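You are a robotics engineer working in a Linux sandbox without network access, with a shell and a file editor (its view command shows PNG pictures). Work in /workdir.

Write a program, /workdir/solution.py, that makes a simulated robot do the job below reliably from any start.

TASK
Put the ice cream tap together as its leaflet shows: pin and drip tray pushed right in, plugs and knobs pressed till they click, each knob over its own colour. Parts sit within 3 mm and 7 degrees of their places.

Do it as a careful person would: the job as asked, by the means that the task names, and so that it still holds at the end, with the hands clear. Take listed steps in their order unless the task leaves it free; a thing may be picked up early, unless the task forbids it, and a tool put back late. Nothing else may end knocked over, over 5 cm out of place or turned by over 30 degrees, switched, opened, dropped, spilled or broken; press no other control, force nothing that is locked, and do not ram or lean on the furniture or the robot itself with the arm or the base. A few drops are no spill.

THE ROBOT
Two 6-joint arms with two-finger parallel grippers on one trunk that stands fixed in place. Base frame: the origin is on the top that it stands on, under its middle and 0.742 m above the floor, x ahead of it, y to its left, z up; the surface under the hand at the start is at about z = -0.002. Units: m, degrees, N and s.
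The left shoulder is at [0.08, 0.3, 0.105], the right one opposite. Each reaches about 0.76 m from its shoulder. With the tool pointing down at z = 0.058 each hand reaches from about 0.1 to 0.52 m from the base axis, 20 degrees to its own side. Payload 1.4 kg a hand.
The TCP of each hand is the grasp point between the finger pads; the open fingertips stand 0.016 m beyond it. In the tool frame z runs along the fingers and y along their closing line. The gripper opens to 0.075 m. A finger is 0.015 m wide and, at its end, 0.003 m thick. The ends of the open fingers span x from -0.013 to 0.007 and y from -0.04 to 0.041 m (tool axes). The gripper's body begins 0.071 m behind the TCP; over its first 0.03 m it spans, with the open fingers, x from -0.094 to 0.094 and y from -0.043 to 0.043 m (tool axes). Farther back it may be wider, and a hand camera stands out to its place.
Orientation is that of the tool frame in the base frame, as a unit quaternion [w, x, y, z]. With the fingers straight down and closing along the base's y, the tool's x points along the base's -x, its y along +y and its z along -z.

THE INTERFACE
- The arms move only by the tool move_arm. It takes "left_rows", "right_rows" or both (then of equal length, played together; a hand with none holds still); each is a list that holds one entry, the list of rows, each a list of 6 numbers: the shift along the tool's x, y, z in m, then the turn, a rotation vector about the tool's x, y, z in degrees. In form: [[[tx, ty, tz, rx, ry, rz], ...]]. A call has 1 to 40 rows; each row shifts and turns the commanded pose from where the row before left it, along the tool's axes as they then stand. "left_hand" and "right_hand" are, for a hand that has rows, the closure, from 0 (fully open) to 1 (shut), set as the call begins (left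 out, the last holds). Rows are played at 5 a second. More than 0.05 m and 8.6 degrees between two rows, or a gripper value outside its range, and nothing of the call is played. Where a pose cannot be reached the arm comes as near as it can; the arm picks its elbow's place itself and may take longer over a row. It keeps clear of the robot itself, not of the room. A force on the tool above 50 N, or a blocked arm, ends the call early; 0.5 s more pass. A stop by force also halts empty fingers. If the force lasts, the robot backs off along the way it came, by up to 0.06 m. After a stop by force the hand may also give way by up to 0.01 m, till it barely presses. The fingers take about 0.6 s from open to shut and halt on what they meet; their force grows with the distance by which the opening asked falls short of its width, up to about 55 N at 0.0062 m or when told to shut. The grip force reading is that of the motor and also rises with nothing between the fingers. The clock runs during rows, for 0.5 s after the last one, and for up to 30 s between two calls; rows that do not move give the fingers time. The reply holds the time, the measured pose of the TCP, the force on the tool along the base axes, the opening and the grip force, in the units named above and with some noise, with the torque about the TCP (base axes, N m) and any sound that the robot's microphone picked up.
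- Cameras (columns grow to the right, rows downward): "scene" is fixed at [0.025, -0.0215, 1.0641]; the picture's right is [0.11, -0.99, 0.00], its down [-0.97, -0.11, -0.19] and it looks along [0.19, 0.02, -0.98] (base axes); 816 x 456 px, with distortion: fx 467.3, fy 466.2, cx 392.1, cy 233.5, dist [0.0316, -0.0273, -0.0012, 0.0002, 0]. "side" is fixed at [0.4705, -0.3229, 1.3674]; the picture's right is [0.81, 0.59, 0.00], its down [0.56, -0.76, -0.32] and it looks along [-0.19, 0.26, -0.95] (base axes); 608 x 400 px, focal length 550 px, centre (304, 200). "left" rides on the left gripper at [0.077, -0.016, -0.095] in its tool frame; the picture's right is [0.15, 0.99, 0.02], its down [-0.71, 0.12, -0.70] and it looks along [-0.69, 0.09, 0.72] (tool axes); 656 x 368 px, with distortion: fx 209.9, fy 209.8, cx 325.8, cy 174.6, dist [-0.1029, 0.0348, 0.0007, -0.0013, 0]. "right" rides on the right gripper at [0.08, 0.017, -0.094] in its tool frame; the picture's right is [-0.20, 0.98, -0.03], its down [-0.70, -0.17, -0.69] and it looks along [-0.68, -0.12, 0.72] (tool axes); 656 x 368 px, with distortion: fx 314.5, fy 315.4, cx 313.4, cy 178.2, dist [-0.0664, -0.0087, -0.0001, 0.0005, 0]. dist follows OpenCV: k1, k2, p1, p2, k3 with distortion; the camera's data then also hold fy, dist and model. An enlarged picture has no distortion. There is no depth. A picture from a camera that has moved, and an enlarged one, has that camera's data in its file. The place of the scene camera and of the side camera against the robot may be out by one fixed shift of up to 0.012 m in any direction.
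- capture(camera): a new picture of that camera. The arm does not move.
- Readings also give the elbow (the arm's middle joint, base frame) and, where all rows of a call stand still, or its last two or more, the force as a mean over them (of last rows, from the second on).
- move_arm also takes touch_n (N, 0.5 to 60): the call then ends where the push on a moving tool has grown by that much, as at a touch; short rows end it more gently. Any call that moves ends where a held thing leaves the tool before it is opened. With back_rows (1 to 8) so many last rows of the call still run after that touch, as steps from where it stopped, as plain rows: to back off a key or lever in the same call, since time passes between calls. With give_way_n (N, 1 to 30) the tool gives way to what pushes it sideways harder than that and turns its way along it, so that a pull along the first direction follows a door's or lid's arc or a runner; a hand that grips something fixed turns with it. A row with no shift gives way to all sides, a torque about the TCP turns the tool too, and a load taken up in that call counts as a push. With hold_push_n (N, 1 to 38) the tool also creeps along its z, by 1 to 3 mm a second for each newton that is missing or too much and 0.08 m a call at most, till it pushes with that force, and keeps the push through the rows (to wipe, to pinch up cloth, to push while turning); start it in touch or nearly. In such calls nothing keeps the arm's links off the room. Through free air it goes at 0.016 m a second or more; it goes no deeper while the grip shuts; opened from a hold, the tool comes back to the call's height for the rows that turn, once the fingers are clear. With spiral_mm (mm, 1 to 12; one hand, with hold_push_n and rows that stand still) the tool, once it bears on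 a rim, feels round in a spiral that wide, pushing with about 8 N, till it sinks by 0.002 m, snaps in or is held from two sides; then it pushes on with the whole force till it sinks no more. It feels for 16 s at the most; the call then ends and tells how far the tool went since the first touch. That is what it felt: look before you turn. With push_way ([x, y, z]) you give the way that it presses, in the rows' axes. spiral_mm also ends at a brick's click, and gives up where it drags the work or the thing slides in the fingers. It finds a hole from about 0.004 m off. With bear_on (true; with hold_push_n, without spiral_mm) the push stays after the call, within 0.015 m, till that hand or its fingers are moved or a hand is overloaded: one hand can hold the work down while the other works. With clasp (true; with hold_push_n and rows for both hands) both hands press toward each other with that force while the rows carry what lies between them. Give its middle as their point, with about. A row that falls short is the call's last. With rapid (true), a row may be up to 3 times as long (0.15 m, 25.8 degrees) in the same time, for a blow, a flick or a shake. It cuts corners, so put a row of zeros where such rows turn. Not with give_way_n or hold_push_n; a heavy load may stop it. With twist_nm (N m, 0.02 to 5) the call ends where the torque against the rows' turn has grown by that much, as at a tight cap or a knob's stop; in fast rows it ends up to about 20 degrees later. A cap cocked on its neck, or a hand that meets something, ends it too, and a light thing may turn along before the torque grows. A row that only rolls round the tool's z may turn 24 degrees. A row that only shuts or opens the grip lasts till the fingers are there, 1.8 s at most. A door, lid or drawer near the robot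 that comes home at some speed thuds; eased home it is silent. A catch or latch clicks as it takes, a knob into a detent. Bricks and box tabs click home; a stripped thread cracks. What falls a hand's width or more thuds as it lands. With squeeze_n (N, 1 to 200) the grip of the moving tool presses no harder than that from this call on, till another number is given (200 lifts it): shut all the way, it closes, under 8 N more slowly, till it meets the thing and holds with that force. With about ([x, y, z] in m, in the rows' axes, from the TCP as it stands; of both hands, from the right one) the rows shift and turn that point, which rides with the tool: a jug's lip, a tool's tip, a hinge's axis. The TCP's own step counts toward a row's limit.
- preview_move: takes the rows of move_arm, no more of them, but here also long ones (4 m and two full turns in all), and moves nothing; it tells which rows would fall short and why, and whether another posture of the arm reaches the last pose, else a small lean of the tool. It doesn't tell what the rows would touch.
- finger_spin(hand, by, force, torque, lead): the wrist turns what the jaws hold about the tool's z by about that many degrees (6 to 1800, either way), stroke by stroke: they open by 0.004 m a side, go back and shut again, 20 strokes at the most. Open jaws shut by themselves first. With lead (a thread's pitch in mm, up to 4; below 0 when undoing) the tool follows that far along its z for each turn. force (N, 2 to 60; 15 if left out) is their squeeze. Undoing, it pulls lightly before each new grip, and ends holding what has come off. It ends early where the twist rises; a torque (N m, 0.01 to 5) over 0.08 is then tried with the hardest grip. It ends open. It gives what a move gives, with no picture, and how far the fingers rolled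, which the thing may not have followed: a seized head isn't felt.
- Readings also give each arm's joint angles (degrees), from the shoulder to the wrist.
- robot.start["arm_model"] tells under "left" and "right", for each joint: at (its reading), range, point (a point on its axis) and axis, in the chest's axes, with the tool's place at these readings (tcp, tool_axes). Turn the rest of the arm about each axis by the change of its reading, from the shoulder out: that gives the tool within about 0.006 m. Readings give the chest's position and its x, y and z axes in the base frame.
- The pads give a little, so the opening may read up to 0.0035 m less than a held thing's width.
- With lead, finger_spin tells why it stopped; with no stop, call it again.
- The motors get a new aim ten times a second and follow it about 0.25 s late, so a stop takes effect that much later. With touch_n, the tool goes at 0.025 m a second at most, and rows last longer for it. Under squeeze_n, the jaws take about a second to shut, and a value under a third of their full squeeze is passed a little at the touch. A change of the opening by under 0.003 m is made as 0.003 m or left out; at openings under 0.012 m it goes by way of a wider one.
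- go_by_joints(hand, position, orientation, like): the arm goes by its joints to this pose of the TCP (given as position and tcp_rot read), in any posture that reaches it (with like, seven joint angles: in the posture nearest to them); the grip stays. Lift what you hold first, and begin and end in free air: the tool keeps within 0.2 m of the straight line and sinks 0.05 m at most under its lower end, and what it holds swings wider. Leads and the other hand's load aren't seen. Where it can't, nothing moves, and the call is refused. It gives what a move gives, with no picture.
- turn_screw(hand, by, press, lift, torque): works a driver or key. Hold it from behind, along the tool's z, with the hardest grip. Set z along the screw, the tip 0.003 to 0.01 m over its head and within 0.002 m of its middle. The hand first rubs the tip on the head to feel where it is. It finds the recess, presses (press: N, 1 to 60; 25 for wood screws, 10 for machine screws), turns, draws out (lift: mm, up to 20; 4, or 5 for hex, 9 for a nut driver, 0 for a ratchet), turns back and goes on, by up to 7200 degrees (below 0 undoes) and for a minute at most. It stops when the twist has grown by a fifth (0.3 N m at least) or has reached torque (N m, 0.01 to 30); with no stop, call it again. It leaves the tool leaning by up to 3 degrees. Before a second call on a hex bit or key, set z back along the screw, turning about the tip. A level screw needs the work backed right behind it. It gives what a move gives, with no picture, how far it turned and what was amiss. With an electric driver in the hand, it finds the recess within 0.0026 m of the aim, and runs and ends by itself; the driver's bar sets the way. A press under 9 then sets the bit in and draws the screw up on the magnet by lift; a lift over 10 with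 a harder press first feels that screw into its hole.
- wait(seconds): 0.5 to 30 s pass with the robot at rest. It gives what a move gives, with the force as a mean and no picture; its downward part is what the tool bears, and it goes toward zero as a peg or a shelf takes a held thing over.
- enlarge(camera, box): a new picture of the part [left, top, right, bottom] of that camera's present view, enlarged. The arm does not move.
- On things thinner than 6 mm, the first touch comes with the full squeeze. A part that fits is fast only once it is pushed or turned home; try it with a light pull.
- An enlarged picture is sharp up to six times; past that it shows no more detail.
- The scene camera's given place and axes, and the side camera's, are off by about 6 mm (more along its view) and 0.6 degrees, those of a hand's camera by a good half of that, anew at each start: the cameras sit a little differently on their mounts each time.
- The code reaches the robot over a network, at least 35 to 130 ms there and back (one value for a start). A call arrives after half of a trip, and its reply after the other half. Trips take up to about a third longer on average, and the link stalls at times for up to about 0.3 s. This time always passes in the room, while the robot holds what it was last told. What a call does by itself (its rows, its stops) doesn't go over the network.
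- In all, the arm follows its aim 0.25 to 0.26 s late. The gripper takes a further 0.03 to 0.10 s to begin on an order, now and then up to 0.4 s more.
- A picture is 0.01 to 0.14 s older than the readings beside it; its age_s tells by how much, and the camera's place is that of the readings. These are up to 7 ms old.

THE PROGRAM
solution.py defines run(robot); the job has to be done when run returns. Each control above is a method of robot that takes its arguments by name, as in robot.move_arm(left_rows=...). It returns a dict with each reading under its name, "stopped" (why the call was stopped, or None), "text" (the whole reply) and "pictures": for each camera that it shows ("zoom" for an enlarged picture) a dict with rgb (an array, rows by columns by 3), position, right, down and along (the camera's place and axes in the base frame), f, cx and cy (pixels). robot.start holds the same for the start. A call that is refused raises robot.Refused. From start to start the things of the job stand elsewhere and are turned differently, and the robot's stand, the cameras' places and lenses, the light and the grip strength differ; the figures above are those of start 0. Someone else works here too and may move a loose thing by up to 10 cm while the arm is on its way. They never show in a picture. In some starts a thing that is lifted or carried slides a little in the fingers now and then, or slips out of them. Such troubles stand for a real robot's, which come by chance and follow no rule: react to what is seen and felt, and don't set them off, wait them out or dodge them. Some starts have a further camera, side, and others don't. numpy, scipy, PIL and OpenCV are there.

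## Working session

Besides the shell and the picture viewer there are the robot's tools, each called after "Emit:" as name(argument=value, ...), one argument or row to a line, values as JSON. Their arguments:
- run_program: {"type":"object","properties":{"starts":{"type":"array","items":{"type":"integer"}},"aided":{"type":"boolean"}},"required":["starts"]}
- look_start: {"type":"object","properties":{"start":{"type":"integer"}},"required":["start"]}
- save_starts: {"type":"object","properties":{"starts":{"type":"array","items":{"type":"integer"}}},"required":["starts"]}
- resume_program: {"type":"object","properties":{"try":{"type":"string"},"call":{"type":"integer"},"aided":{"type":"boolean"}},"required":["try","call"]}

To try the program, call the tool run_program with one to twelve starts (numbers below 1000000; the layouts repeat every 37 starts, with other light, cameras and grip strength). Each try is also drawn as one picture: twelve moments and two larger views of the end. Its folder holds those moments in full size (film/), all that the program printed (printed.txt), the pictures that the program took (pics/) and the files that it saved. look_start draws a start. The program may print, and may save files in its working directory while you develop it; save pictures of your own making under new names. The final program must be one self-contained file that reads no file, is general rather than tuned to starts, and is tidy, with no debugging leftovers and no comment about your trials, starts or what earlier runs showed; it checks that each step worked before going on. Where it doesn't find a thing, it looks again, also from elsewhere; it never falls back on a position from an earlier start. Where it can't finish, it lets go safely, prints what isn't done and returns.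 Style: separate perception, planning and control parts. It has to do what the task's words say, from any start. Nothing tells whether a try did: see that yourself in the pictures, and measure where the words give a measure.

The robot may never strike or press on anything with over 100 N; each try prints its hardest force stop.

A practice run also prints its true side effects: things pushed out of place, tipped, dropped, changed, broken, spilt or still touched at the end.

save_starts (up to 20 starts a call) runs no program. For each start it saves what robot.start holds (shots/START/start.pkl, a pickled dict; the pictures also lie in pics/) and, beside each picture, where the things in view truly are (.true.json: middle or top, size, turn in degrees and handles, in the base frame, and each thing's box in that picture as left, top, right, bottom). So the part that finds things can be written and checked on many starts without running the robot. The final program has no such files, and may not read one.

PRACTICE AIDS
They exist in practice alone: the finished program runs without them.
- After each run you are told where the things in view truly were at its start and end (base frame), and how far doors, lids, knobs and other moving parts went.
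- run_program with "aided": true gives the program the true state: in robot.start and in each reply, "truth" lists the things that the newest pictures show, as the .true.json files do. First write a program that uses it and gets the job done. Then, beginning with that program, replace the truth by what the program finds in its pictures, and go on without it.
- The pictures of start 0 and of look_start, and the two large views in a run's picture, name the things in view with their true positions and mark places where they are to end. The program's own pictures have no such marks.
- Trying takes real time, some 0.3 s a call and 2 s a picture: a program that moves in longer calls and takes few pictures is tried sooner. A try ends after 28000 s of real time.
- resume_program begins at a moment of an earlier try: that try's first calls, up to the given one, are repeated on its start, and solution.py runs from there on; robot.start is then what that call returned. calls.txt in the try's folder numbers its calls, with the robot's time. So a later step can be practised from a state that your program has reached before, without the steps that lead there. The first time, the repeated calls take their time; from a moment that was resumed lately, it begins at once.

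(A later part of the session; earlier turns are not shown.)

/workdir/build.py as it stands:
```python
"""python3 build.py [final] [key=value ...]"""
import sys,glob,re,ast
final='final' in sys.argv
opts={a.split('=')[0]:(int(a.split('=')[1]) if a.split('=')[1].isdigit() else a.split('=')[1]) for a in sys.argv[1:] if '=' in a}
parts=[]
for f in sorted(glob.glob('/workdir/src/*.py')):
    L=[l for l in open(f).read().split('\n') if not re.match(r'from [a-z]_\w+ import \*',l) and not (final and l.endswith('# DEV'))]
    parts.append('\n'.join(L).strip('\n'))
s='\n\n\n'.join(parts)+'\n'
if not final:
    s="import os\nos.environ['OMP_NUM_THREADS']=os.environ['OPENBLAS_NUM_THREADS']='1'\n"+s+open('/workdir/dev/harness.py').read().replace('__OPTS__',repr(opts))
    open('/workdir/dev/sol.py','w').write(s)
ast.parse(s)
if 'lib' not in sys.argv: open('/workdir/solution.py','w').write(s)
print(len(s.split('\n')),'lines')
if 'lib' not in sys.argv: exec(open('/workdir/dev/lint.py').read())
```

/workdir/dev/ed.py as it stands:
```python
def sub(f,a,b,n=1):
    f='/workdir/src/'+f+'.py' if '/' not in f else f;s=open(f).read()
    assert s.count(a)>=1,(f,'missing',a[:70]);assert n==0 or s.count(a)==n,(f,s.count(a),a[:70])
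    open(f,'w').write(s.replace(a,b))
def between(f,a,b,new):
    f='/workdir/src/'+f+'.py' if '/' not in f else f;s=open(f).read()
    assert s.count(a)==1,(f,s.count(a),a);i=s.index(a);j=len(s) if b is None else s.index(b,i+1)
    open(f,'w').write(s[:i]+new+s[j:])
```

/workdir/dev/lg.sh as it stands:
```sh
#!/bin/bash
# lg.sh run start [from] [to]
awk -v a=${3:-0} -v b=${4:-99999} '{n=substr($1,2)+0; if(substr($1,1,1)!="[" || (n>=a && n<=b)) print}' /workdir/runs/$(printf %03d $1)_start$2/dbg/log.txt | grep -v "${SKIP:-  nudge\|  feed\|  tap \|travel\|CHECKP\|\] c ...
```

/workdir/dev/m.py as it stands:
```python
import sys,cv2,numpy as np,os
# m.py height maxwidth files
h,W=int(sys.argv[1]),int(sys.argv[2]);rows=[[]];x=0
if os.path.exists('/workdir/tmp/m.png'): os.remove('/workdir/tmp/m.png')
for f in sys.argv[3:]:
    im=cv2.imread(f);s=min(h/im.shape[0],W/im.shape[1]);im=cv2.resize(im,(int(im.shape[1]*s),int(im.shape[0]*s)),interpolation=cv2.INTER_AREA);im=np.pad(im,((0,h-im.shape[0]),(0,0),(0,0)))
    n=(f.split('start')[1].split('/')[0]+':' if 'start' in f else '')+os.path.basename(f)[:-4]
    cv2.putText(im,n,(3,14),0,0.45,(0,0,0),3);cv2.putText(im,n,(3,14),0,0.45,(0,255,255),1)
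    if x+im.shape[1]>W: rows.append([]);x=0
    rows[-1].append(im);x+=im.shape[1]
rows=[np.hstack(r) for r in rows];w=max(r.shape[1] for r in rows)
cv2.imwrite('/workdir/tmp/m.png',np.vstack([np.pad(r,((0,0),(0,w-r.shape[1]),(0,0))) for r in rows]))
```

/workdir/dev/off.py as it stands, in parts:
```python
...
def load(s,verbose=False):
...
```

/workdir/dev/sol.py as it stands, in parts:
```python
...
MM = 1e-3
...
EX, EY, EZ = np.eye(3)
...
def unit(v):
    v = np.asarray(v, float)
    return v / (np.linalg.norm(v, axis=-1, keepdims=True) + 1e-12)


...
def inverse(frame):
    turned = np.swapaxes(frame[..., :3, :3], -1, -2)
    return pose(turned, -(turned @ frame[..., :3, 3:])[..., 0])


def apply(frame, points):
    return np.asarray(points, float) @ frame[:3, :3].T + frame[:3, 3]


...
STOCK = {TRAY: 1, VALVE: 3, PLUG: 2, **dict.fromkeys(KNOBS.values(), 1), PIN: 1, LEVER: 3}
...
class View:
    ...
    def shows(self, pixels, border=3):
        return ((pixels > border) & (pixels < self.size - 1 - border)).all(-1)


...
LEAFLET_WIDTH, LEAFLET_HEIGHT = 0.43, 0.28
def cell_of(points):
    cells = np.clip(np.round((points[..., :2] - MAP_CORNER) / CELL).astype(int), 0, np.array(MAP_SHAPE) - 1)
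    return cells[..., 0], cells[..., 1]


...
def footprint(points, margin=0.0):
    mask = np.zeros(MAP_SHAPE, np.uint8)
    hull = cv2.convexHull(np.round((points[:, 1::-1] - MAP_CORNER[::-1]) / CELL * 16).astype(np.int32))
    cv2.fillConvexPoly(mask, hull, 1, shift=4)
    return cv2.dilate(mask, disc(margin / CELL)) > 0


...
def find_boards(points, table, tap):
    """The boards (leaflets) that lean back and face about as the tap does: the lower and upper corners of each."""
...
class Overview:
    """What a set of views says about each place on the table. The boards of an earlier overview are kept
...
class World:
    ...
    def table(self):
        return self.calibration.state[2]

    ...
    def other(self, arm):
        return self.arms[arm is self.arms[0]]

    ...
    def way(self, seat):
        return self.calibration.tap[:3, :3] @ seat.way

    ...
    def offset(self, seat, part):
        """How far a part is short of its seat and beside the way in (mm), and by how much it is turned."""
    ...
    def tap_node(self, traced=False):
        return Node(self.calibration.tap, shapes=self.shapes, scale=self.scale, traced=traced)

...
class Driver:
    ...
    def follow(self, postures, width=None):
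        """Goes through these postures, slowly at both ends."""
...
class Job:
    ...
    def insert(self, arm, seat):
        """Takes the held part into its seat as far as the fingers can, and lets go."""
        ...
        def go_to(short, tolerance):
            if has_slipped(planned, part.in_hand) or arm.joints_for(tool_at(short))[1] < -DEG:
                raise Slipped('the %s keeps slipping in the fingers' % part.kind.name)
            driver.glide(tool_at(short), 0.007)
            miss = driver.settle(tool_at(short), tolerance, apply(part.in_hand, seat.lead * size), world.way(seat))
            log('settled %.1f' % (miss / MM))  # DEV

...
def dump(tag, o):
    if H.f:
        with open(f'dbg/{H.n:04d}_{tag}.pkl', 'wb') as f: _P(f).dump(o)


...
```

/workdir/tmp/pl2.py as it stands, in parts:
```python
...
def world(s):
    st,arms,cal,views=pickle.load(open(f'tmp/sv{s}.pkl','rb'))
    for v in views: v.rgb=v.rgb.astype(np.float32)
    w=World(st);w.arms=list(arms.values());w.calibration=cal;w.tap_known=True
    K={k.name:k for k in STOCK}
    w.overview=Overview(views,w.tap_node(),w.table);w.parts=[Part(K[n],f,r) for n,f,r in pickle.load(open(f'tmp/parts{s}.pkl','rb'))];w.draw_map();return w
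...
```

```bash
cd /workdir && cat > dev/t_boards2.py <<'E'
import sys,glob,os; sys.path.insert(0,'/workdir/dev')
from sol import *
rows=[]
for f in sorted(glob.glob('/workdir/tmp/clouds/*.npz')):
    d=np.load(f); P,table,tap=d['points'],float(d['table']),d['tap']
    bs=find_boards(P,table,tap)
    for k,b in enumerate(bs):
        u=unit(b[0,1]-b[0,0]); v=unit(b[1,0]-b[0,0]); n=np.cross(u,v)
        Q=(P-b[0,0])@np.array([u,v,n]).T
        on=(np.abs(Q[:,2])<0.0075)&(Q[:,0]>0)&(Q[:,0]<0.43)&(P[:,2]-table>0.035)
        under=(Q[:,0]>0)&(Q[:,0]<0.43)&footprint(b.reshape(4,3))[cell_of(P)]
        loc=apply(inverse(tap),b[0])
        ov=max([0]+[min(c[0,1,1],b[0,1,1])-max(c[0,0,1],b[0,0,1]) for c in bs[:k]])
        rows.append((on.sum(),os.path.basename(f)[:-4],k,round(on.sum()/max(under.sum(),1),2),loc[:,:2].round(2).ravel().tolist(),round(ov,2)))
pickle.dump(rows,open('/workdir/tmp/boards.pkl','wb'))
print(len(rows),np.bincount([r[2] for r in rows]))
for r in sorted(rows)[:25]: print(*r)
print('overlaps'); 
for r in sorted(rows,key=lambda r:-r[-1])[:16]: print(*r)
print('share')
for r in sorted(rows,key=lambda r:r[3])[:12]: print(*r)
E
time python3 dev/t_boards2.py
```

```text
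502 [167 166 149  20]
211 027_start120_0498 2 0.32 [0.1, 0.41, 0.1, 0.84] 0
226 026_start88_0451 2 0.31 [0.01, -0.77, 0.01, -0.34] 0
245 025_start55_0056 2 0.09 [0.14, 0.45, 0.14, 0.88] 0
245 029_start149_0056 2 0.07 [-0.03, 0.43, -0.11, 0.85] 0
271 027_start111_0056 2 0.18 [0.15, 0.45, 0.13, 0.88] 0
292 023_start37_0056 2 0.26 [0.14, 0.37, 0.15, 0.8] 0
292 023_start56_1009 3 0.09 [0.3, -0.05, 0.28, 0.38] 0.25
298 026_start78_0056 2 0.2 [0.13, 0.46, 0.14, 0.89] 0
316 025_start78_0056 2 0.21 [0.13, 0.46, 0.14, 0.89] 0
317 023_start38_0056 2 0.22 [0.13, 0.39, 0.13, 0.82] 0
317 027_start116_0373 3 0.31 [0.12, -1.22, 0.1, -0.79] 0
325 024_start40_0056 3 0.09 [0.32, 0.22, 0.23, 0.64] 0.17
330 027_start115_0056 2 0.2 [0.14, 0.45, 0.13, 0.88] 0
332 027_start120_0776 2 0.38 [0.1, 0.46, 0.07, 0.89] 0
334 029_start123_0056 3 0.07 [0.04, 0.24, -0.05, 0.66] 0.2
334 029_start148_0056 2 0.24 [0.14, 0.45, 0.15, 0.88] 0
335 023_start56_0056 3 0.21 [0.37, -0.05, 0.35, 0.38] 0.23
336 022_start3_0342 3 0.11 [0.32, 0.25, 0.24, 0.67] 0.2
341 024_start56_0056 3 0.2 [0.37, -0.04, 0.35, 0.39] 0.22
346 026_start88_0297 3 0.29 [0.36, 0.24, 0.34, 0.67] 0.25
362 024_start56_0261 3 0.09 [0.29, 0.0, 0.29, 0.43] 0.19
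370 026_start82_0056 2 0.21 [0.17, 0.44, 0.21, 0.87] 0
375 024_start40_0599 3 0.32 [0.38, 0.24, 0.3, 0.67] 0.18
377 022_start3_0434 3 0.11 [0.29, 0.24, 0.28, 0.67] 0.19
377 027_start93_0057 3 0.15 [0.31, -0.01, 0.31, 0.42] 0.2
overlaps
292 023_start56_1009 3 0.09 [0.3, -0.05, 0.28, 0.38] 0.25
346 026_start88_0297 3 0.29 [0.36, 0.24, 0.34, 0.67] 0.25
379 029_start130_0058 3 0.22 [0.4, -0.06, 0.35, 0.37] 0.24
335 023_start56_0056 3 0.21 [0.37, -0.05, 0.35, 0.38] 0.23
341 024_start56_0056 3 0.2 [0.37, -0.04, 0.35, 0.39] 0.22
390 026_start89_0468 3 0.11 [0.3, 0.23, 0.31, 0.66] 0.21
336 022_start3_0342 3 0.11 [0.32, 0.25, 0.24, 0.67] 0.2
382 023_start17_0747 3 0.15 [0.32, 0.2, 0.3, 0.62] 0.2
406 024_start40_1094 3 0.09 [0.29, 0.24, 0.21, 0.66] 0.2
377 027_start93_0057 3 0.15 [0.31, -0.01, 0.31, 0.42] 0.2
334 029_start123_0056 3 0.07 [0.04, 0.24, -0.05, 0.66] 0.2
377 022_start3_0434 3 0.11 [0.29, 0.24, 0.28, 0.67] 0.19
362 024_start56_0261 3 0.09 [0.29, 0.0, 0.29, 0.43] 0.19
419 027_start114_0370 3 0.11 [0.31, 0.23, 0.23, 0.66] 0.19
551 027_start114_0914 3 0.18 [0.31, 0.23, 0.3, 0.66] 0.19
375 024_start40_0599 3 0.32 [0.38, 0.24, 0.3, 0.67] 0.18
share
334 029_start123_0056 3 0.07 [0.04, 0.24, -0.05, 0.66] 0.2
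245 029_start149_0056 2 0.07 [-0.03, 0.43, -0.11, 0.85] 0
292 023_start56_1009 3 0.09 [0.3, -0.05, 0.28, 0.38] 0.25
325 024_start40_0056 3 0.09 [0.32, 0.22, 0.23, 0.64] 0.17
406 024_start40_1094 3 0.09 [0.29, 0.24, 0.21, 0.66] 0.2
362 024_start56_0261 3 0.09 [0.29, 0.0, 0.29, 0.43] 0.19
245 025_start55_0056 2 0.09 [0.14, 0.45, 0.14, 0.88] 0
336 022_start3_0342 3 0.11 [0.32, 0.25, 0.24, 0.67] 0.2
377 022_start3_0434 3 0.11 [0.29, 0.24, 0.28, 0.67] 0.19
390 026_start89_0468 3 0.11 [0.3, 0.23, 0.31, 0.66] 0.21
419 027_start114_0370 3 0.11 [0.31, 0.23, 0.23, 0.66] 0.19
382 023_start17_0747 3 0.15 [0.32, 0.2, 0.3, 0.62] 0.2
real	0m6.966s
user	0m6.784s
sys	0m0.112s
```

```bash
cd /workdir && python3 - <<'E'
import sys; sys.path.insert(0,'dev')
from ed import sub
sub('f_table','''    """The boards (leaflets) that lean back and face about as the tap does: the lower and upper corners of each."""''',
'''    """The boards (leaflets) that lean back side by side and face about as the tap does: the lower and upper corners of each."""''')
sub('f_table','''            boards.append(np.array([[back * (offset + z / slope) + along * end + EZ * (table + z) for end in ends]
                                    for z in (0, LEAFLET_HEIGHT)]))
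''','''            if all(abs(other[0].mean(0) @ along - ends.mean()) > 0.7 * LEAFLET_WIDTH for other in boards):
                boards.append(np.array([[back * (offset + z / slope) + along * end + EZ * (table + z) for end in ends]
                                        for z in (0, LEAFLET_HEIGHT)]))
''')
sub('f_table','''    """What a set of views says about each place on the table. The boards of an earlier overview are kept
    unless they show again."""

    def __init__(self, views, tap, table, earlier):''','''    """What a set of views says about each place on the table. Boards seen before are kept unless they show again."""

    def __init__(self, views, tap, table, boards, once_bare):''')
sub('f_table','''        if earlier:
            self.boards += [old for old in earlier.boards if all''','''        self.boards += [old for old in boards if all''')
sub('f_table','self.bare | earlier.once_bare if earlier else self.bare','self.bare | once_bare')
sub('g_world','''        """Starts afresh with the loose parts that a round of views shows. Gives those known before."""
''','''        """Starts afresh with the loose parts that a round of views shows. Gives those known before.
        While a part is missing, it starts afresh with the boards too, for a false one would hide it."""
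''')
sub('g_world','''        self.overview = Overview(views, self.tap_node(), self.table, self.overview)
''','''        boards = [] if any(map(self.missing, STOCK)) else self.overview.boards
        self.overview = Overview(views, self.tap_node(), self.table, boards, not untouched and self.overview.once_bare)
''')
sub('g_world','''        self.parts, self.overview, self.mishaps = [], None, []''','''        self.parts, self.overview, self.mishaps, self.tried = [], None, [], []''')
sub('h_planning','''    """For seats of one kind, the first moves of the best ways to fill them. A stopover costs `detour`."""''',
'''    """For seats of one kind, the first moves of the best ways to fill them. A stopover costs `detour`.
    Grasps like those in which the part has already been tried count as awkward."""''')
sub('h_planning','''        return []
    stops = [None]
''','''        return []
    for arm, grasp in world.tried:
        onward[:, world.arms.index(arm)] += 3 * np.exp(-5 * ((grasps - grasp) ** 2).sum((2, 3)).min(1))
    stops = [None]
''')
sub('j_job','''            if transfer.stopover is None:
                return''','''            if transfer.stopover is None:
                world.tried.append((transfer.arm, transfer.grasp))
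                return''')
sub('j_job','self.failures, self.world.mishaps = 0, []','self.failures, self.world.mishaps, self.world.tried = 0, [], []')
E
python3 build.py lib; python3 dev/t_boards2.py | awk 'NR==1||(NR>26&&NR<33)'; grep -n SETBACK runs/029_start{124,129,149}/dbg/log.txt | cut -c1-150; ls runs/029_start125/dbg/*ck.pkl
```

```text
3041 lines
485 [167 166 149   3]
overlaps
1298 024_start40_0056 2 0.41 [-0.01, -0.66, 0.0, -0.23] 0.01
1389 024_start40_0599 2 0.58 [0.0, -0.67, 0.0, -0.24] 0.01
962 024_start40_0765 2 0.48 [-0.01, -0.66, 0.0, -0.23] 0.01
1743 027_start114_0724 2 0.5 [-0.0, -0.66, 0.0, -0.23] 0.01
3148 022_start11_0056 0 0.61 [0.14, -0.22, 0.14, 0.22] 0
runs/029_start124/dbg/log.txt:849:[637 1048s] SETBACK the fingers meet something over the pin
runs/029_start124/dbg/log.txt:916:[702 1195s] SETBACK the fingers meet something over the pin
runs/029_start129/dbg/log.txt:440:[305 517s] SETBACK the plug is not seen in the fingers
runs/029_start129/dbg/log.txt:1286:[947 1519s] SETBACK the vanilla knob is not where it was
runs/029_start149/dbg/log.txt:242:[186 342s] SETBACK the left arm meets something
runs/029_start149/dbg/log.txt:916:[713 1184s] SETBACK the right arm was stopped: stopped in row 5 (right hand): the held thing left the tool; the comm
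runs/029_start125/dbg/0060_ck.pkl
runs/029_start125/dbg/0107_ck.pkl
runs/029_start125/dbg/0156_ck.pkl
runs/029_start125/dbg/0205_ck.pkl
runs/029_start125/dbg/0250_ck.pkl
runs/029_start125/dbg/0274_ck.pkl
runs/029_start125/dbg/0360_ck.pkl
runs/029_start125/dbg/0450_ck.pkl
runs/029_start125/dbg/0536_ck.pkl
```

```bash
cd /workdir && cat src/i_control.py; SKIP="  tap \|\] cal" dev/lg.sh 29 124 622 637 | tail -14;  SKIP="  tap \|\] cal" dev/lg.sh 29 124 690 702 | tail -12; SKIP="  tap \|\] cal" dev/lg.sh 29 124 755 775 | grep -A14 "transfer pin"
```

```text
from h_planning import *

# ======================================================================================
# Control: one arm
# ======================================================================================


class Setback(Exception):
    """A step did not work out; the bench has to be looked over before going on."""


class Slipped(Setback):
    """The held part lies so differently in the fingers that the way to its seat has to be planned afresh."""


class Driver:
    """Moves one arm. The arm trails the pose that it is told (its aim), so small moves are made by
    shifting the aim by what the readings still lack."""

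    STIFFNESS = np.array([80.0, 80, 80, 10, 10, 10])
    SWIRL = np.vstack([(0.3, 0), (0.65, 0), ring(np.arange(19) * math.pi / 9)[:, :2], (0.5, 0), (0, 0)])
    BAND = np.array([[-0.3, -0.7, -0.4, -0.6, -0.3, -0.3], [0.3, 0.4, 0.6, 0.2, 0.3, 0.3]]) * DEG

    def __init__(self, robot, world, arm, team):
        self.robot, self.world, self.arm, self.team = robot, world, arm, team
        self.aim, self.aim_known, self.band = arm.read, True, self.BAND.copy()
        self.clicks, self.leaning = 0, 0

    @property
    def aimed(self):
        return self.arm.kinematics.solve(self.aim)[0]

    @property
    def lag(self):
        return self.aimed - self.arm.q

    @property
    def strain(self):
        """How far the aim lies beyond the tool, apart from what the joints' friction explains."""
        return (self.aim - self.arm.kinematics.forward(self.arm.q + np.clip(self.lag, *self.band)))[:3, 3]

    def send(self, poses, width=None):
        """Plays these poses as rows, and one more that stands still."""
        hand, poses = self.arm.hand, list(poses) + [poses[-1]]
        for first in range(0, len(poses), 40):
            batch = poses[first:first + 40]
            rows = [(twist_between(a, b) / [1, 1, 1, DEG, DEG, DEG]).tolist() for a, b in zip([self.aim] + batch, batch)]
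            options = {hand + '_rows': [rows]}
            if width is not None and first == 0:
                options[hand + '_hand'] = float(np.clip(1 - width / WIDE_OPEN, 0, 1))
            self.aim = batch[-1]
            self.call(self.robot.move_arm, **options)

    def call(self, control, **options):
        """Uses one of the robot's controls. A stop takes the aims of both arms to where they are."""
        try:
            reply = control(**options)
            self.world.note(reply)
            self.clicks += any(sound in str(reply.get('heard')) for sound in ('click', 'snap'))
            self.leaning = max(map(int, re.findall(r'leant on [^|\n]*?up to (\d+)', reply['text'])), default=0)
            self.aim_known &= not any('out of reach' in key for key in reply)
            trouble = reply['stopped']
        except self.robot.Refused as refusal:
            trouble = str(refusal)
        if trouble:
            for driver in self.team.values():
                driver.aim, driver.aim_known = driver.arm.read, False
            raise Setback('the %s arm was stopped: %s' % (self.arm.hand, trouble))

    def renew_aim(self):
        """After a stop, or rows that fell short, the aim is only roughly known. In free air, this sets it afresh."""
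        if not self.aim_known:
            x, y, z, w = Rotation.from_matrix(self.aim[:3, :3]).as_quat().tolist()
            with contextlib.suppress(Setback):
                self.call(self.robot.go_by_joints, hand=self.arm.hand, position=self.aim[:3, 3].tolist(),
                          orientation=[w, x, y, z], like=self.arm.angles)
                self.aim_known, self.band = True, self.BAND.copy()
            log('renewed', self.aim_known, (self.lag / DEG).round(2))  # DEV

    def follow(self, postures, width=None):
        """Goes through these postures, slowly at both ends."""
        kinematics = self.arm.kinematics
        postures = np.clip(postures, kinematics.low + 0.3 * DEG, kinematics.high - 0.3 * DEG)
        poses = kinematics.forward(joint_path(np.vstack([self.aimed, postures]), 0.5 * DEG))
        steps = np.array([twist_between(a, b) for a, b in zip(poses, poses[1:])])
        rows = np.cumsum(np.maximum(np.linalg.norm(steps[:, :3], axis=1) / 0.042,
                                    np.linalg.norm(steps[:, 3:], axis=1) / (7.3 * DEG)))
        marks = [0.25]
        while marks[-1] < rows[-1]:
            marks.append(marks[-1] + min(1.0, 0.25 + 0.3 * min(marks[-1], rows[-1] - marks[-1])))
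        self.send(poses[np.searchsorted(rows, marks, 'right')], width)

    def grip(self, width):
        self.send([self.aim] * 4, width)

    def nudge(self, tool, free=True):
        """Shifts the aim by what the joints lack to this pose of the tool. A joint stays put within a band
        of lags, so the lag skips most of that band where the joint is to turn back. Moves in `free` air
        tell where the band's edges lie."""
        arm, start, lag, leaning = self.arm, self.arm.q, self.lag, self.leaning
        goal, room = arm.joints_for(tool)
        if room < -1.5 * DEG:
            raise Setback('the %s arm cannot reach there' % arm.hand)
        low, high = self.band.mean(0) + np.outer([-1, 1], np.maximum(np.ptp(self.band, axis=0) / 2 - 0.18 * DEG, 0))
        self.follow([goal + np.select([goal > start + 0.06 * DEG, goal < start - 0.06 * DEG],
                                      [np.maximum(lag, high), np.minimum(lag, low)], lag)])
        log('  nudge', *[(v / DEG).round(2).tolist() for v in (start, goal - start, arm.q - start, lag, self.lag, *self.band)], free)  # DEV
        for side, moved in enumerate((arm.q < start - 0.25 * DEG, arm.q > start + 0.25 * DEG)):
            change = 0.3 * np.clip(self.lag - self.band[side], -DEG, DEG) * (moved & free)
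            self.band[side] += change
            self.band[1 - side] += 0.3 * change
        if free and norm(self.strain) > 6 * MM: log('strain %.1f' % (norm(self.strain) / MM), arm.force)  # DEV
        if (free and norm(self.strain) > 15 * MM) or self.leaning > leaning + 2:
            self.relax()
            self.aim_known = False
            raise Setback('the %s arm meets something' % arm.hand)

    def settle(self, tool, tolerance, point=PINCH[:3, 3], way=np.zeros(3), tries=4):
        """Nudges till a point that rides with the tool is where this pose has it. A miss along `way`
        counts little. Tells the miss."""
        for left in range(tries, -1, -1):
            miss = apply(self.arm.tool, point) - apply(tool, point)
            miss = norm(miss - 0.75 * way * (miss @ way))
            if miss < tolerance or not left:
                return miss
            self.nudge(tool)

    def glide(self, tool, step, free=True):
        """Goes straight to a pose, and corrects the way at each step."""
        start = self.arm.tool
        count = math.ceil(norm(tool[:3, 3] - start[:3, 3]) / step)
        for k in range(count):
            self.nudge(blend(start, tool, (k + 1) / count), free)

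    def feed(self, tool, way, marks, most=10.0, sideways=None):
        """Goes on along a line through a pose, from mark to mark. Where the tool sticks, it feels about along
        the two directions `sideways`, if given. Where going on takes a push of more than `most`, or the tool
        stays far behind, it stops. Tells how far the tool got."""
        force, strain, reached, sway = self.arm.force, self.strain, 0.0, 0.0
        for before, mark in zip([0.0] + list(marks), marks):
            if mark < min(reached, marks[-1]):
                continue
            was, goal = reached, min(mark, reached + max(1.5 * (mark - before), 3 * MM))
            for _ in range(2):
                self.nudge(shift(way * goal) @ tool, False)
                stuck = (self.arm.tool - tool)[:3, 3] @ way < min(goal - 2 * MM, was + 1.3 * MM)
                if not stuck or (self.strain - strain) @ way > 2.5 * MM:
                    break
            sway = min(max(sway + 3 * MM, 5 * MM), 11 * MM) * stuck
            if stuck and sideways is not None:
                self.send([shift(sway * offset @ sideways) @ self.aim for offset in self.SWIRL])
            reached = (self.arm.tool - tool)[:3, 3] @ way
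            push, behind = (force - self.arm.force) @ way, (self.strain - strain) @ way
            log('  feed %.1f reached %.1f push %.1f behind %.1f' % (mark / MM, reached / MM, push / 1, behind / MM), 'STIR' * bool(stuck and sideways is not None), (twist_between(shift(way * reached) @ tool, self.arm.tool) / [MM, MM, MM, DEG, DEG, DEG]).round(1))  # DEV
            if push > most or behind > 15 * MM:
                break
        return reached

    def bear(self, posture, force):
        """Aims beyond a posture by as much as makes the fingertips push with that force."""
        wrench = np.append(force, np.cross(0.016 * self.arm.read[:3, 2], force))
        self.follow([posture + self.arm.kinematics.jacobian(self.arm.q).T @ wrench / self.STIFFNESS])

    def press(self, tool, way, force):
        """Presses along a line through a pose, harder and harder, till something clicks or that force is reached.
        The jolt of a part that snaps in may stop the arm; that is no setback."""
        free = self.arm.force  # DEV
        for push in np.linspace(0, force, math.ceil(force / 6) + 1)[1:]:
            if self.clicks:
                return
            reached = (self.arm.tool - tool)[:3, 3] @ way
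            try:
                self.bear(self.arm.joints_for(shift(way * reached) @ tool)[0] + self.band.mean(0), way * push)
            except Setback:
                if not self.clicks:
                    raise
            log('  press', push, self.arm.force - free, ((self.arm.tool - tool)[:3, 3] / MM).round(1), (twist_between(tool, self.arm.tool)[3:] / DEG).round(1))  # DEV

    def relax(self):
        """Takes the aim back to where the arm is, so that the hand presses on nothing."""
        self.follow([self.arm.q + self.band.mean(0)])

    def look(self, points=None, margin=0.0):
        """A picture of these points and a margin round them, or of the wide field ahead of the fingers."""
        lens = self.arm.lens
        size, centre = np.array(np.shape(lens['rgb'])[1::-1]), np.array([lens['cx'], lens['cy']])
        if points is None:
            half = min(size[0] / 2, 1.1 * lens['f']) * size / size[0]
            middle = centre - [0, 0.33 * lens['f']]
        else:
            local = apply(inverse(self.arm.tool @ self.arm.mount()), points)
            local = np.vstack([local + side * margin * (EX + EY) for side in (-1, 1)])
            flat = np.clip(local[:, :2] / np.maximum(local[:, 2:], 0.02), -1.2, 1.2)
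            square = (flat ** 2).sum(1, keepdims=True)
            pixels = np.clip(centre + lens['f'] * flat * (1 + square * (lens['dist'][0] + square * lens['dist'][1])), 0, size)
            half, middle = np.maximum(np.ptp(pixels, axis=0) / 2, 56), (pixels.min(0) + pixels.max(0)) / 2
        middle = np.clip(middle, half, size - half)
        picture = self.robot.enlarge(camera=self.arm.hand, box=[int(v) for v in (*(middle - half), *(middle + half))])
        return HandView(self.arm, picture['pictures']['zoom'], self.world.other(self.arm))
[631 1041s] travel right [0, 2, 2] [2. -26. 41. 61. -2. 10.] lack [-0.3 -0.4 0.5 -0.3 0.5 -0.1]
[632 1041s] recognise pin 0.63 0.0 [0.251 -0.294 0.004] (0.63, ([-0. , -0.1, 0.6, 0. , -0. , 0. ]))
[633 1044s] nudge [1.9, -25.6, 40.1, 61.08, -2.59, 10.52] [-0.28, 0.55, 10.22, -11.16, 0.43, -0.01] [-0.11, 0.7, 10.79, -11.8, 0.29, -0.01] [-0.01, -1.29, 0.86, 0.07, 0.0
[634 1045s] nudge [1.79, -24.9, 50.9, 49.28, -2.3, 10.5] [-0.18, 0.8, 1.7, -2.58, 0.14, -0.01] [-0.19, 1.09, 1.49, -2.38, 0.02, -0.09] [-0.18, -0.34, 0.28, 0.71, 0.19, -0
[634 1045s] feed 12.0 reached 11.9 push 0.4 behind 0.1 [0. -0.5 -0. 0.2 0.3 -0.1]
[635 1046s] nudge [1.6, -23.81, 52.38, 46.9, -2.28, 10.41] [-0.0, 0.87, 2.39, -3.54, 0.13, 0.08] [-0.07, 1.2, 2.39, -4.03, 0.4, 0.47] [-0.17, -0.58, 0.5, 0.25, 0.31, -0.1
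[635 1046s] feed 24.0 reached 24.8 push -0.5 behind 0.2 [-1.5 1.1 0.4 -0.3 -0.1 0.5]
[636 1047s] !! move_arm {'right hand out of reach, approached as far as the arm can': "row 1 (row 1: the arm would meet the robot's body; short by 0.006 m and 0.0 degrees
[636 1047s] nudge [1.53, -22.62, 54.77, 42.87, -1.89, 10.88] [0.06, 0.81, 1.76, -2.4, -0.27, -0.41] [-0.15, 0.23, 0.76, -1.06, 0.06, 0.11] [-0.11, -0.62, 0.5, 0.74, 0.04,
[636 1047s] feed 34.0 reached 28.5 push -0.5 behind 5.2 [-1.2 0.9 0.3 -0.3 -0.2 0.7]
[637 1048s] !! move_arm {'right hand out of reach, approached as far as the arm can': "row 1 (row 1: the arm would meet the robot's body; short by 0.008 m and 1.0 degrees
[637 1048s] nudge [1.39, -22.39, 55.53, 41.81, -1.82, 10.99] [0.2, 1.01, 1.58, -2.35, -0.33, -0.52] [-0.01, -0.0, -0.01, 0.0, -0.01, -0.0] [0.09, 0.28, 1.5, -0.88, -0.42,
[637 1048s] feed 40.0 reached 28.4 push 0.8 behind 14.0 [-1.2 0.8 0.3 -0.3 -0.2 0.7]
[637 1048s] SETBACK the fingers meet something over the pin
[697 1190s] travel right [0, 2, 2] [2. -26. 46. 55. -3. 13.] lack [0.6 0.1 -0.1 -0.1 -0. 0.3]
[698 1190s] recognise pin 0.7 0.0 [0.251 -0.295 0.004] (0.48, ([0.2, 4.6, 0.4, -0. , 2.9, -179.9]))
[699 1192s] nudge [1.39, -26.5, 46.59, 55.51, -2.81, 12.4] [0.29, 0.69, 4.1, -5.04, 0.55, -1.65] [0.39, 0.11, 4.52, -4.89, 0.3, -1.39] [0.23, -0.33, 0.51, -0.45, -0.11, 0
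[700 1193s] nudge [1.78, -26.4, 51.11, 50.61, -2.5, 11.01] [-0.11, 1.5, 1.88, -3.36, 0.25, -0.28] [-0.27, 1.6, 1.52, -3.29, 0.62, -0.21] [0.13, 0.8, 0.09, -0.6, 0.37, -0.
[700 1193s] feed 12.0 reached 10.7 push 0.6 behind 0.5 [-1.4 0.8 0.3 -0.3 -0.1 0.2]
[701 1194s] !! move_arm {'right hand out of reach, approached as far as the arm can': "row 1 (row 1: the arm would meet the robot's body; short by 0.01 m and 0.0 degrees)
[701 1194s] nudge [1.51, -24.79, 52.63, 47.33, -1.89, 10.79] [0.14, 1.03, 2.56, -3.41, -0.36, -0.08] [0.0, 0.0, 0.0, 0.0, 0.0, 0.0] [0.02, 0.69, 0.62, -0.67, 0.01, -0.45]
[701 1194s] feed 24.0 reached 10.7 push 1.4 behind 13.6 [-1.4 0.8 0.3 -0.3 -0.1 0.2]
[702 1195s] !! move_arm {'right hand out of reach, approached as far as the arm can': "row 1 (row 1: the arm would meet the robot's body; short by 0.01 m and 0.0 degrees)
[702 1195s] nudge [1.51, -24.79, 52.63, 47.33, -1.89, 10.79] [0.14, 1.21, 2.87, -3.9, -0.36, -0.08] [0.0, 0.0, 0.0, 0.0, 0.0, 0.0] [0.21, 1.72, 3.18, -4.08, -0.48, -0.53]
[702 1195s] feed 34.0 reached 10.7 push 0.2 behind 28.1 [-1.4 0.8 0.3 -0.3 -0.1 0.2]
[702 1195s] SETBACK the fingers meet something over the pin
[764 1356s] transfer pin [-33. 73.3 124.4] right 8.4 lean -100 (1, ([0.291, 0.026, -0.003]), 0.01798925050305433, 0.01)
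[766 1365s] travel right [0, 2, 2] [-1. -5. 27. 74. 0. 9.] lack [0. 0.4 -0.2 0.1 -0. 0.3]
[767 1365s] recognise pin 0.53 0.0 [0.25 -0.293 0.004] (0.49, ([0.3, 1.2, 0.4, 0.1, -0.3, 180. ]))
[768 1368s] nudge [-0.6, -5.69, 26.93, 73.73, 0.5, 8.49] [-0.33, 12.23, 1.42, -3.23, 0.88, -0.47] [-0.6, 11.58, 1.48, -3.29, 0.69, -0.69] [0.44, 0.08, 0.22, -0.14, 0.22, 
[769 1369s] nudge [-1.2, 5.89, 28.41, 70.43, 1.2, 7.79] [0.3, 1.53, 1.88, -2.75, 0.19, 0.25] [0.1, 1.8, 1.85, -2.84, 0.02, 0.02] [0.16, 0.87, 0.36, -0.35, 0.4, 0.1] [0.37
[769 1369s] feed 12.0 reached 12.9 push -0.0 behind -0.8 [-0.4 -1.3 -0.1 0.1 0.1 -0. ]
[770 1370s] nudge [-1.11, 7.69, 30.26, 67.59, 1.22, 7.81] [0.24, 0.75, 1.87, -2.75, 0.18, 0.26] [0.22, 0.89, 1.53, -2.47, 0.2, 0.1] [0.37, 0.61, 0.39, -0.26, 0.57, 0.39] 
[770 1370s] feed 24.0 reached 23.1 push -0.6 behind -0.3 [-0.7 -0. -0.1 -0. 0.1 -0.1]
[771 1371s] nudge [-0.89, 8.58, 31.79, 65.11, 1.42, 7.91] [0.04, 0.81, 1.78, -2.66, -0.02, 0.18] [0.08, 0.63, 2.12, -3.01, 0.19, 0.29] [0.39, 0.47, 0.73, -0.62, 0.55, 0.5
[771 1371s] feed 34.0 reached 34.8 push -0.1 behind -0.6 [0.5 0.8 0.1 -0.2 -0.2 0.1]
[772 1372s] nudge [-0.81, 9.2, 33.91, 62.1, 1.61, 8.2] [-0.02, 0.8, 0.48, -1.09, -0.21, -0.09] [0.09, 1.18, 0.08, -0.58, -0.2, -0.0] [0.35, 0.66, 0.38, -0.27, 0.34, 0.44]
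[772 1372s] feed 40.0 reached 39.4 push -0.2 behind 0.2 [0.2 0.5 0. 0.1 0.5 -0. ]
[773 1374s] picked pin miss 0.8 width 17.3
[774 1376s] nudge [-0.7, 10.41, 34.11, 61.29, 1.49, 8.19] [-0.11, -2.13, -2.72, 4.63, -0.05, -0.08] [-0.18, -1.8, -2.49, 4.23, -0.09, -0.09] [0.22, 0.25, 0.67, -0.62, -0.
[775 1377s] nudge [-0.88, 8.61, 31.61, 65.52, 1.4, 8.1] [-0.04, -2.07, -3.27, 4.98, -0.02, -0.08] [0.11, -2.31, -2.9, 4.8, -0.08, 0.19] [0.09, -0.8, -0.47, 0.44, -0.17, -
```

```bash
cd /workdir && SKIP="  tap \|\] cal" dev/lg.sh 29 149 156 186 | tail -32; echo; dev/lg.sh 29 129 285 305 | tail
```

```text
[160 310s] nudge [-43.02, 14.61, -7.2, 54.7, 19.9, -45.61] [-0.03, 0.12, -1.6, 1.86, 0.07, 0.18] [0.0, 0.02, -1.49, 1.49, -0.01, 0.01] [-0.39, -0.23, -0.6, 0.65, 0.14, -0
[162 310s] seated 0.61 49 [-0.807 0.014 0.141]
[162 310s] CHECKPOINT real 523 cpu 79 pics 48
[162 310s] transfer valve [0. 55. 62.6] left 1.3 lean 20 None
[164 315s] travel left [2, 1, 0] [-34. -45. 43. 70. 9. -33.] lack [-0.9 -0.3 0.2 0.6 0. -0.8]
[165 315s] recognise valve 0.7 1.0 [0.165 0.247 0.036] (0.53, ([0.4, 1.6, 0.6, 0.1, 0.1, -6.4]))
[166 317s] nudge [-33.2, -44.89, 42.83, 69.44, 8.79, -32.31] [1.29, -0.88, 0.22, 0.02, -2.48, 7.36] [1.99, -1.11, 0.39, -0.0, -2.5, 7.91] [-1.2, -0.51, 0.07, 0.79, 0.07, 
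[167 318s] nudge [-31.21, -46.0, 43.23, 69.44, 6.29, -24.4] [-0.52, -0.37, 2.77, -2.36, -0.04, -0.38] [-0.29, -0.39, 2.42, -2.51, -0.09, -0.01] [-0.9, -0.52, 0.17, 0.81, 
[167 318s] feed 12.0 reached 10.2 push -1.2 behind 0.8 [-1.8 -0.1 0.5 0.2 -0.5 0.1]
[168 320s] nudge [-31.5, -46.39, 45.64, 66.93, 6.2, -24.41] [-0.05, -0.47, 3.25, -2.28, 0.0, -0.21] [-0.0, -0.41, 3.44, -2.55, -0.01, -0.09] [-1.12, -0.6, 0.6, -0.05, -0.
[168 320s] feed 24.0 reached 24.9 push -1.3 behind -0.1 [-0.4 -0. 0.1 0. -0. 0.1]
[169 320s] nudge [-31.51, -46.8, 49.09, 64.38, 6.19, -24.5] [0.1, -0.38, 2.18, -1.8, -0.04, 0.03] [0.41, -0.4, 2.11, -1.88, -0.09, 0.1] [-1.17, -0.68, 0.41, 0.07, -0.04, 
[169 320s] feed 34.0 reached 33.6 push -0.6 behind 0.2 [-0.7 0.3 0.2 0. -0.1 -0.2]
[170 322s] nudge [-31.1, -47.19, 51.19, 62.5, 6.1, -24.41] [-0.22, -0.12, 1.48, -1.2, 0.03, 0.02] [-0.12, -0.1, 1.52, -1.4, -0.01, -0.29] [-0.77, -0.66, 0.48, -0.14, 0.01
[170 322s] feed 40.0 reached 40.1 push -0.4 behind 0.1 [-0.7 -0.4 0.2 0.1 -0.1 -0.4]
[171 323s] picked valve miss 0.8 width 24.8
[172 324s] nudge [-30.92, -47.48, 52.82, 61.08, 5.97, -24.61] [-0.49, 0.69, -4.82, 4.28, 0.17, -0.17] [-0.48, 1.19, -4.68, 4.03, 0.13, -0.2] [-1.17, -0.5, 0.34, 0.02, 0.1
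[173 326s] nudge [-31.4, -46.29, 48.14, 65.1, 6.1, -24.81] [-0.51, 0.52, -5.09, 4.35, 0.22, -0.14] [-0.13, 0.99, -4.93, 4.11, -0.04, 0.01] [-1.18, -0.22, -0.7, 0.78, 0.27
[174 326s] held 0.65 80 [0.4 -0.2 -1.2 -0.4 -0.2 0.1] [111. 121.]
[177 332s] renewed True [-0.35 0. 0.13 2.46 0.55 -0.53]
[178 333s] travel left [5, 1, 2] [-33. 18. -26. 76. 10. -38.] lack [0.2 -0. 1.5 -3. -0. 0.2]
[179 335s] travel right [0, 1, 0] [38. -11. -11. 73. 7. -70.] lack [0.6 0.6 -1.1 -0.1 -0.4 0.8]
[181 335s] twin valve 206 29
[181 335s] held 0.61 117 [-0.3 0.2 -0.1 0.1 0.7 -0.1] [206. 204.]
[181 335s] offset [72.537 11.637 2.005]
[182 337s] nudge [-32.92, 18.02, -27.49, 79.39, 10.09, -38.31] [-0.05, -0.59, 2.24, -2.3, 0.16, 0.02] [0.03, -1.83, 2.71, -2.06, 0.11, -0.09] [-0.15, -0.04, 1.59, -0.56, 
[183 338s] nudge [-32.89, 16.18, -24.79, 77.33, 10.2, -38.41] [-0.13, 0.7, 1.67, -2.51, 0.22, 0.13] [-0.11, -0.56, 1.11, -1.22, 0.31, 0.21] [-0.22, 0.72, 1.12, -0.8, 0.58
[183 338s] strain 12.5 [-1.4 1.3 7.1]
[184 339s] nudge [-33.0, 15.62, -23.68, 76.11, 10.51, -38.2] [-0.07, 0.78, 2.62, -3.53, 0.07, -0.05] [-0.05, 0.08, 2.49, -5.79, 3.06, 0.81] [-0.24, 1.98, 1.68, -2.09, 0.4
[184 339s] strain 18.3 [2.2 1.3 10.9]
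[186 342s] nudge [-32.84, 15.94, -20.99, 69.98, 13.47, -37.51] [0.0, 0.09, -0.35, 0.27, -0.0, 0.0] [-0.16, 0.06, 0.08, -0.09, 0.03, 0.0] [-0.21, 0.0, 0.33, 0.09, -0.06, -
[186 342s] SETBACK the left arm meets something

[285 492s] press 12.0 [1.6 -2.3 6.7] [-0.5 1.2 -6.7] [-0.3 0.4 0. ]
[286 494s] !! move_arm {'heard': 'snap'}
[286 494s] press 18.0 [0.9 -2.5 12.2] [-0.5 1.6 -9.4] [-0.4 0.7 0.2]
[291 498s] seated 0.57 51 [0.265 0.035 0.071]
[291 498s] transfer plug [40. -55. 92.3] left 0.8 lean 5 (66, ([0.093, -0.099, 0.001]), (0.038131538723294285), 0.01)
[295 506s] recognise plug 0.61 0.1 [0.363 0.201 0.004] (0.61, ([-0.1, -2.8, 0.1, -0.6, 0. , 0.1]))
[302 515s] picked plug miss 1.1 width 39.2
[305 517s] held 0.22 75 [-1.2 0.2 -0.8 1.4 -0.1 -1.5] [-29. -14. -16. -15. -19. -38. -33.]
[305 517s] SETBACK the plug is not seen in the fingers
```

```bash
cd /workdir && ls runs/029_start149/dbg | grep "^01[6-9]\|^02[0-6]" | grep -v pkl | tr '\n' ' '; SKIP="nudge\|feed\|\] cal\|travel" dev/lg.sh 29 149 176 290 | grep -v "s\] tap" | head -40; grep -n "leant\|!!" runs/029_start149/dbg/log.txt | cut -c1-250 | head -5;  python3 dev/m.py 380 1000 runs/029_start149/dbg/0181_held.jpg $(ls runs/029_start149/dbg/*map.png | head -2)
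```

```text
0162_seated.jpg 0165_rec.jpg 0174_held.jpg 0181_held.jpg 0192_held.jpg 0196_held.jpg 0263_seated.jpg 0265_seated.jpg 0269_rec.jpg [177 332s] renewed True [-0.35 0. 0.13 2.46 0.55 -0.53]
[181 335s] twin valve 206 29
[181 335s] held 0.61 117 [-0.3 0.2 -0.1 0.1 0.7 -0.1] [206. 204.]
[181 335s] offset [72.537 11.637 2.005]
[183 338s] strain 12.5 [-1.4 1.3 7.1]
[184 339s] strain 18.3 [2.2 1.3 10.9]
[186 342s] SETBACK the left arm meets something
[189 347s] renewed True [-0.15 0.9 -1.24 0.81 -0.06 -0.17]
[192 354s] held 0.62 96 [-2.4 -0. 0.5 0.3 22. -0.2] [-45. -6. 118. -32. 2. 15. -11.]
[196 362s] held 0.61 89 [0.1 0. -0.2 0.1 -0.1 -0. ] [126. 126.]
[263 493s] seated 0.51 68 [-0.637 0.042 0.124]
[263 493s] checked valve True True True
[265 493s] seated 0.57 71 [-0.535 0.058 0.107]
[265 493s] checked valve True True True
[265 493s] stock [('valve', 0.83), ('valve', 0.7), ('drip ', 0.88), ('valve', 0.79), ('plug', 0.71), ('plug', 0.67), ('vanil', 0.38), ('berry', 0.6), ('cocoa', 0.66), ('p
[269 533s] recognise vanilla knob 0.62 0.0 [0.37 0.29 0.005] (0.62, ([-0.2, -1.1, 2.1, 0.3, -0. , 0. ]))
[273 544s] recognise lever 0.61 1.0 [0.3 0.33 0.005] (0.26, ([1.3, 3.8, 0.8, 0.3, -0. , -0.1]))
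[273 544s] CHECKPOINT real 1036 cpu 228 pics 82
[273 544s] transfer valve [0. 55. 62.6] left 0.1 lean -170 (66, ([0.085, 0.108, -0.007]), 0.02605647840841188, 0.01)
[275 557s] recognise valve 0.7 1.0 [0.117 -0.022 0.036] (0.64, ([-2.7, -0.9, 86.5, 180. , 1.2, 0.2]))
[275 557s] transfer valve [0. 55. 62.6] left 1.3 lean 40 None
[277 562s] recognise valve 0.73 1.0 [0.12 -0.023 0.036] (0.73, ([2.5, -1.4, 0.2, -0.1, -0.1, 1.5]))
[283 570s] picked valve miss 0.3 width 24.8
[286 573s] held 0.58 87 [-1.3 -0.1 1.3 0.7 -0.1 -0.6] [92. 114. 59. 13. -20. -8. -23.]
509:[418 767s] !! move_arm {'heard': 'snap'}
646:[519 919s] !! move_arm {'heard': 'snap'}
915:[713 1184s] !! move_arm {'stopped': 'stopped in row 5 (right hand): the held thing left the tool; the commanded pose is now the measured one', 'heard': 'thud', 'stopped in row 5 (right hand)': 'the held thing left the tool; the commanded pose is 
1193:[922 1504s] !! move_arm {'heard': 'snap'}
1306:[1008 1624s] !! move_arm {'heard': 'snap'}
```

View /workdir/tmp/m.png

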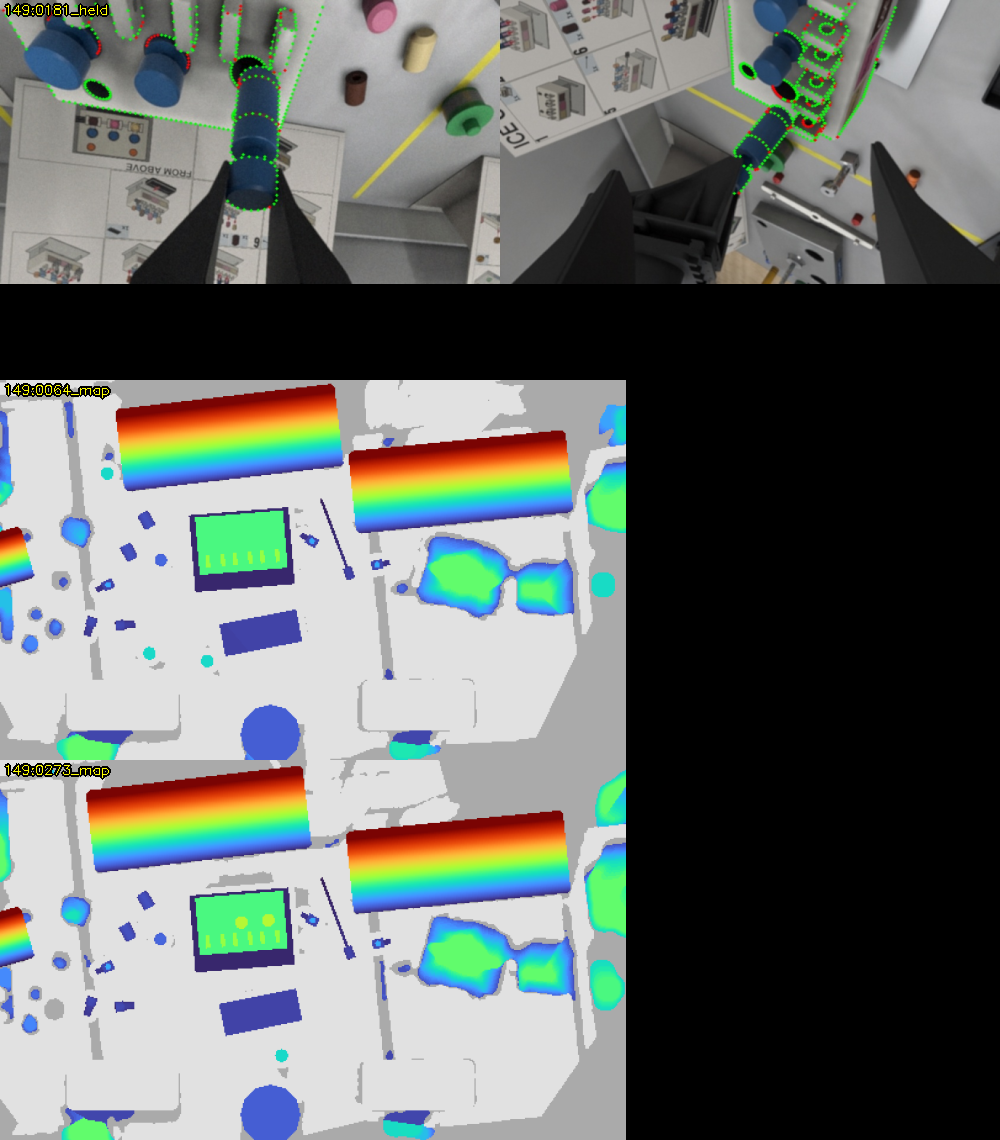

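```bash
cd /workdir && python3 - <<'E'
import sys; sys.path.insert(0,'dev')
from ed import sub
sub('j_job','driver.follow(down + driver.lag)','driver.follow(down + np.clip(driver.lag, *driver.band))')
sub('j_job','''            if world.offset(seat, part)[0] > seat.entry + 8 and not seat.way[2]:
                go_to(max(world.offset(seat, part)[0], seat.entry + 12), 2 * MM)
''','''            away, beside, _ = world.offset(seat, part)
            if away > seat.entry + 8 and (beside > 6 or not seat.way[2]):
                go_to(max(away - 4 * seat.way[2], seat.entry + 12), 2 * MM)
''')
E
grep -c "would meet" runs/02[0-9]_*/dbg/log.txt | grep -v ":0"; grep -ho "would meet[^;]*" runs/02[0-9]_*/dbg/log.txt | sort | uniq -c; for f in $(grep -l "would meet" runs/02[2-9]_*/dbg/log.txt); do echo $f; awk '/travel/{t=$0} /would meet/{if(t!=l)print "   " substr(t,1,90) " ->" $1; l=t}' $f; done
```

```text
runs/020_start2/dbg/log.txt:2
runs/020_start7/dbg/log.txt:2
runs/027_start116/dbg/log.txt:1
runs/029_start124/dbg/log.txt:4
      4 would meet the other arm
      5 would meet the robot's body
runs/027_start116/dbg/log.txt
   [379 672s] travel left [0, 5, 2] [ -0. -51.  71.  29. -36.  33.] lack [ 0.   0.1 -0.  -0.  ->[392
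runs/029_start124/dbg/log.txt
   [631 1041s] travel right [0, 2, 2] [  2. -26.  41.  61.  -2.  10.] lack [-0.3 -0.4  0.5 -0 ->[636
   [697 1190s] travel right [0, 2, 2] [  2. -26.  46.  55.  -3.  13.] lack [ 0.6  0.1 -0.1 -0 ->[701
```

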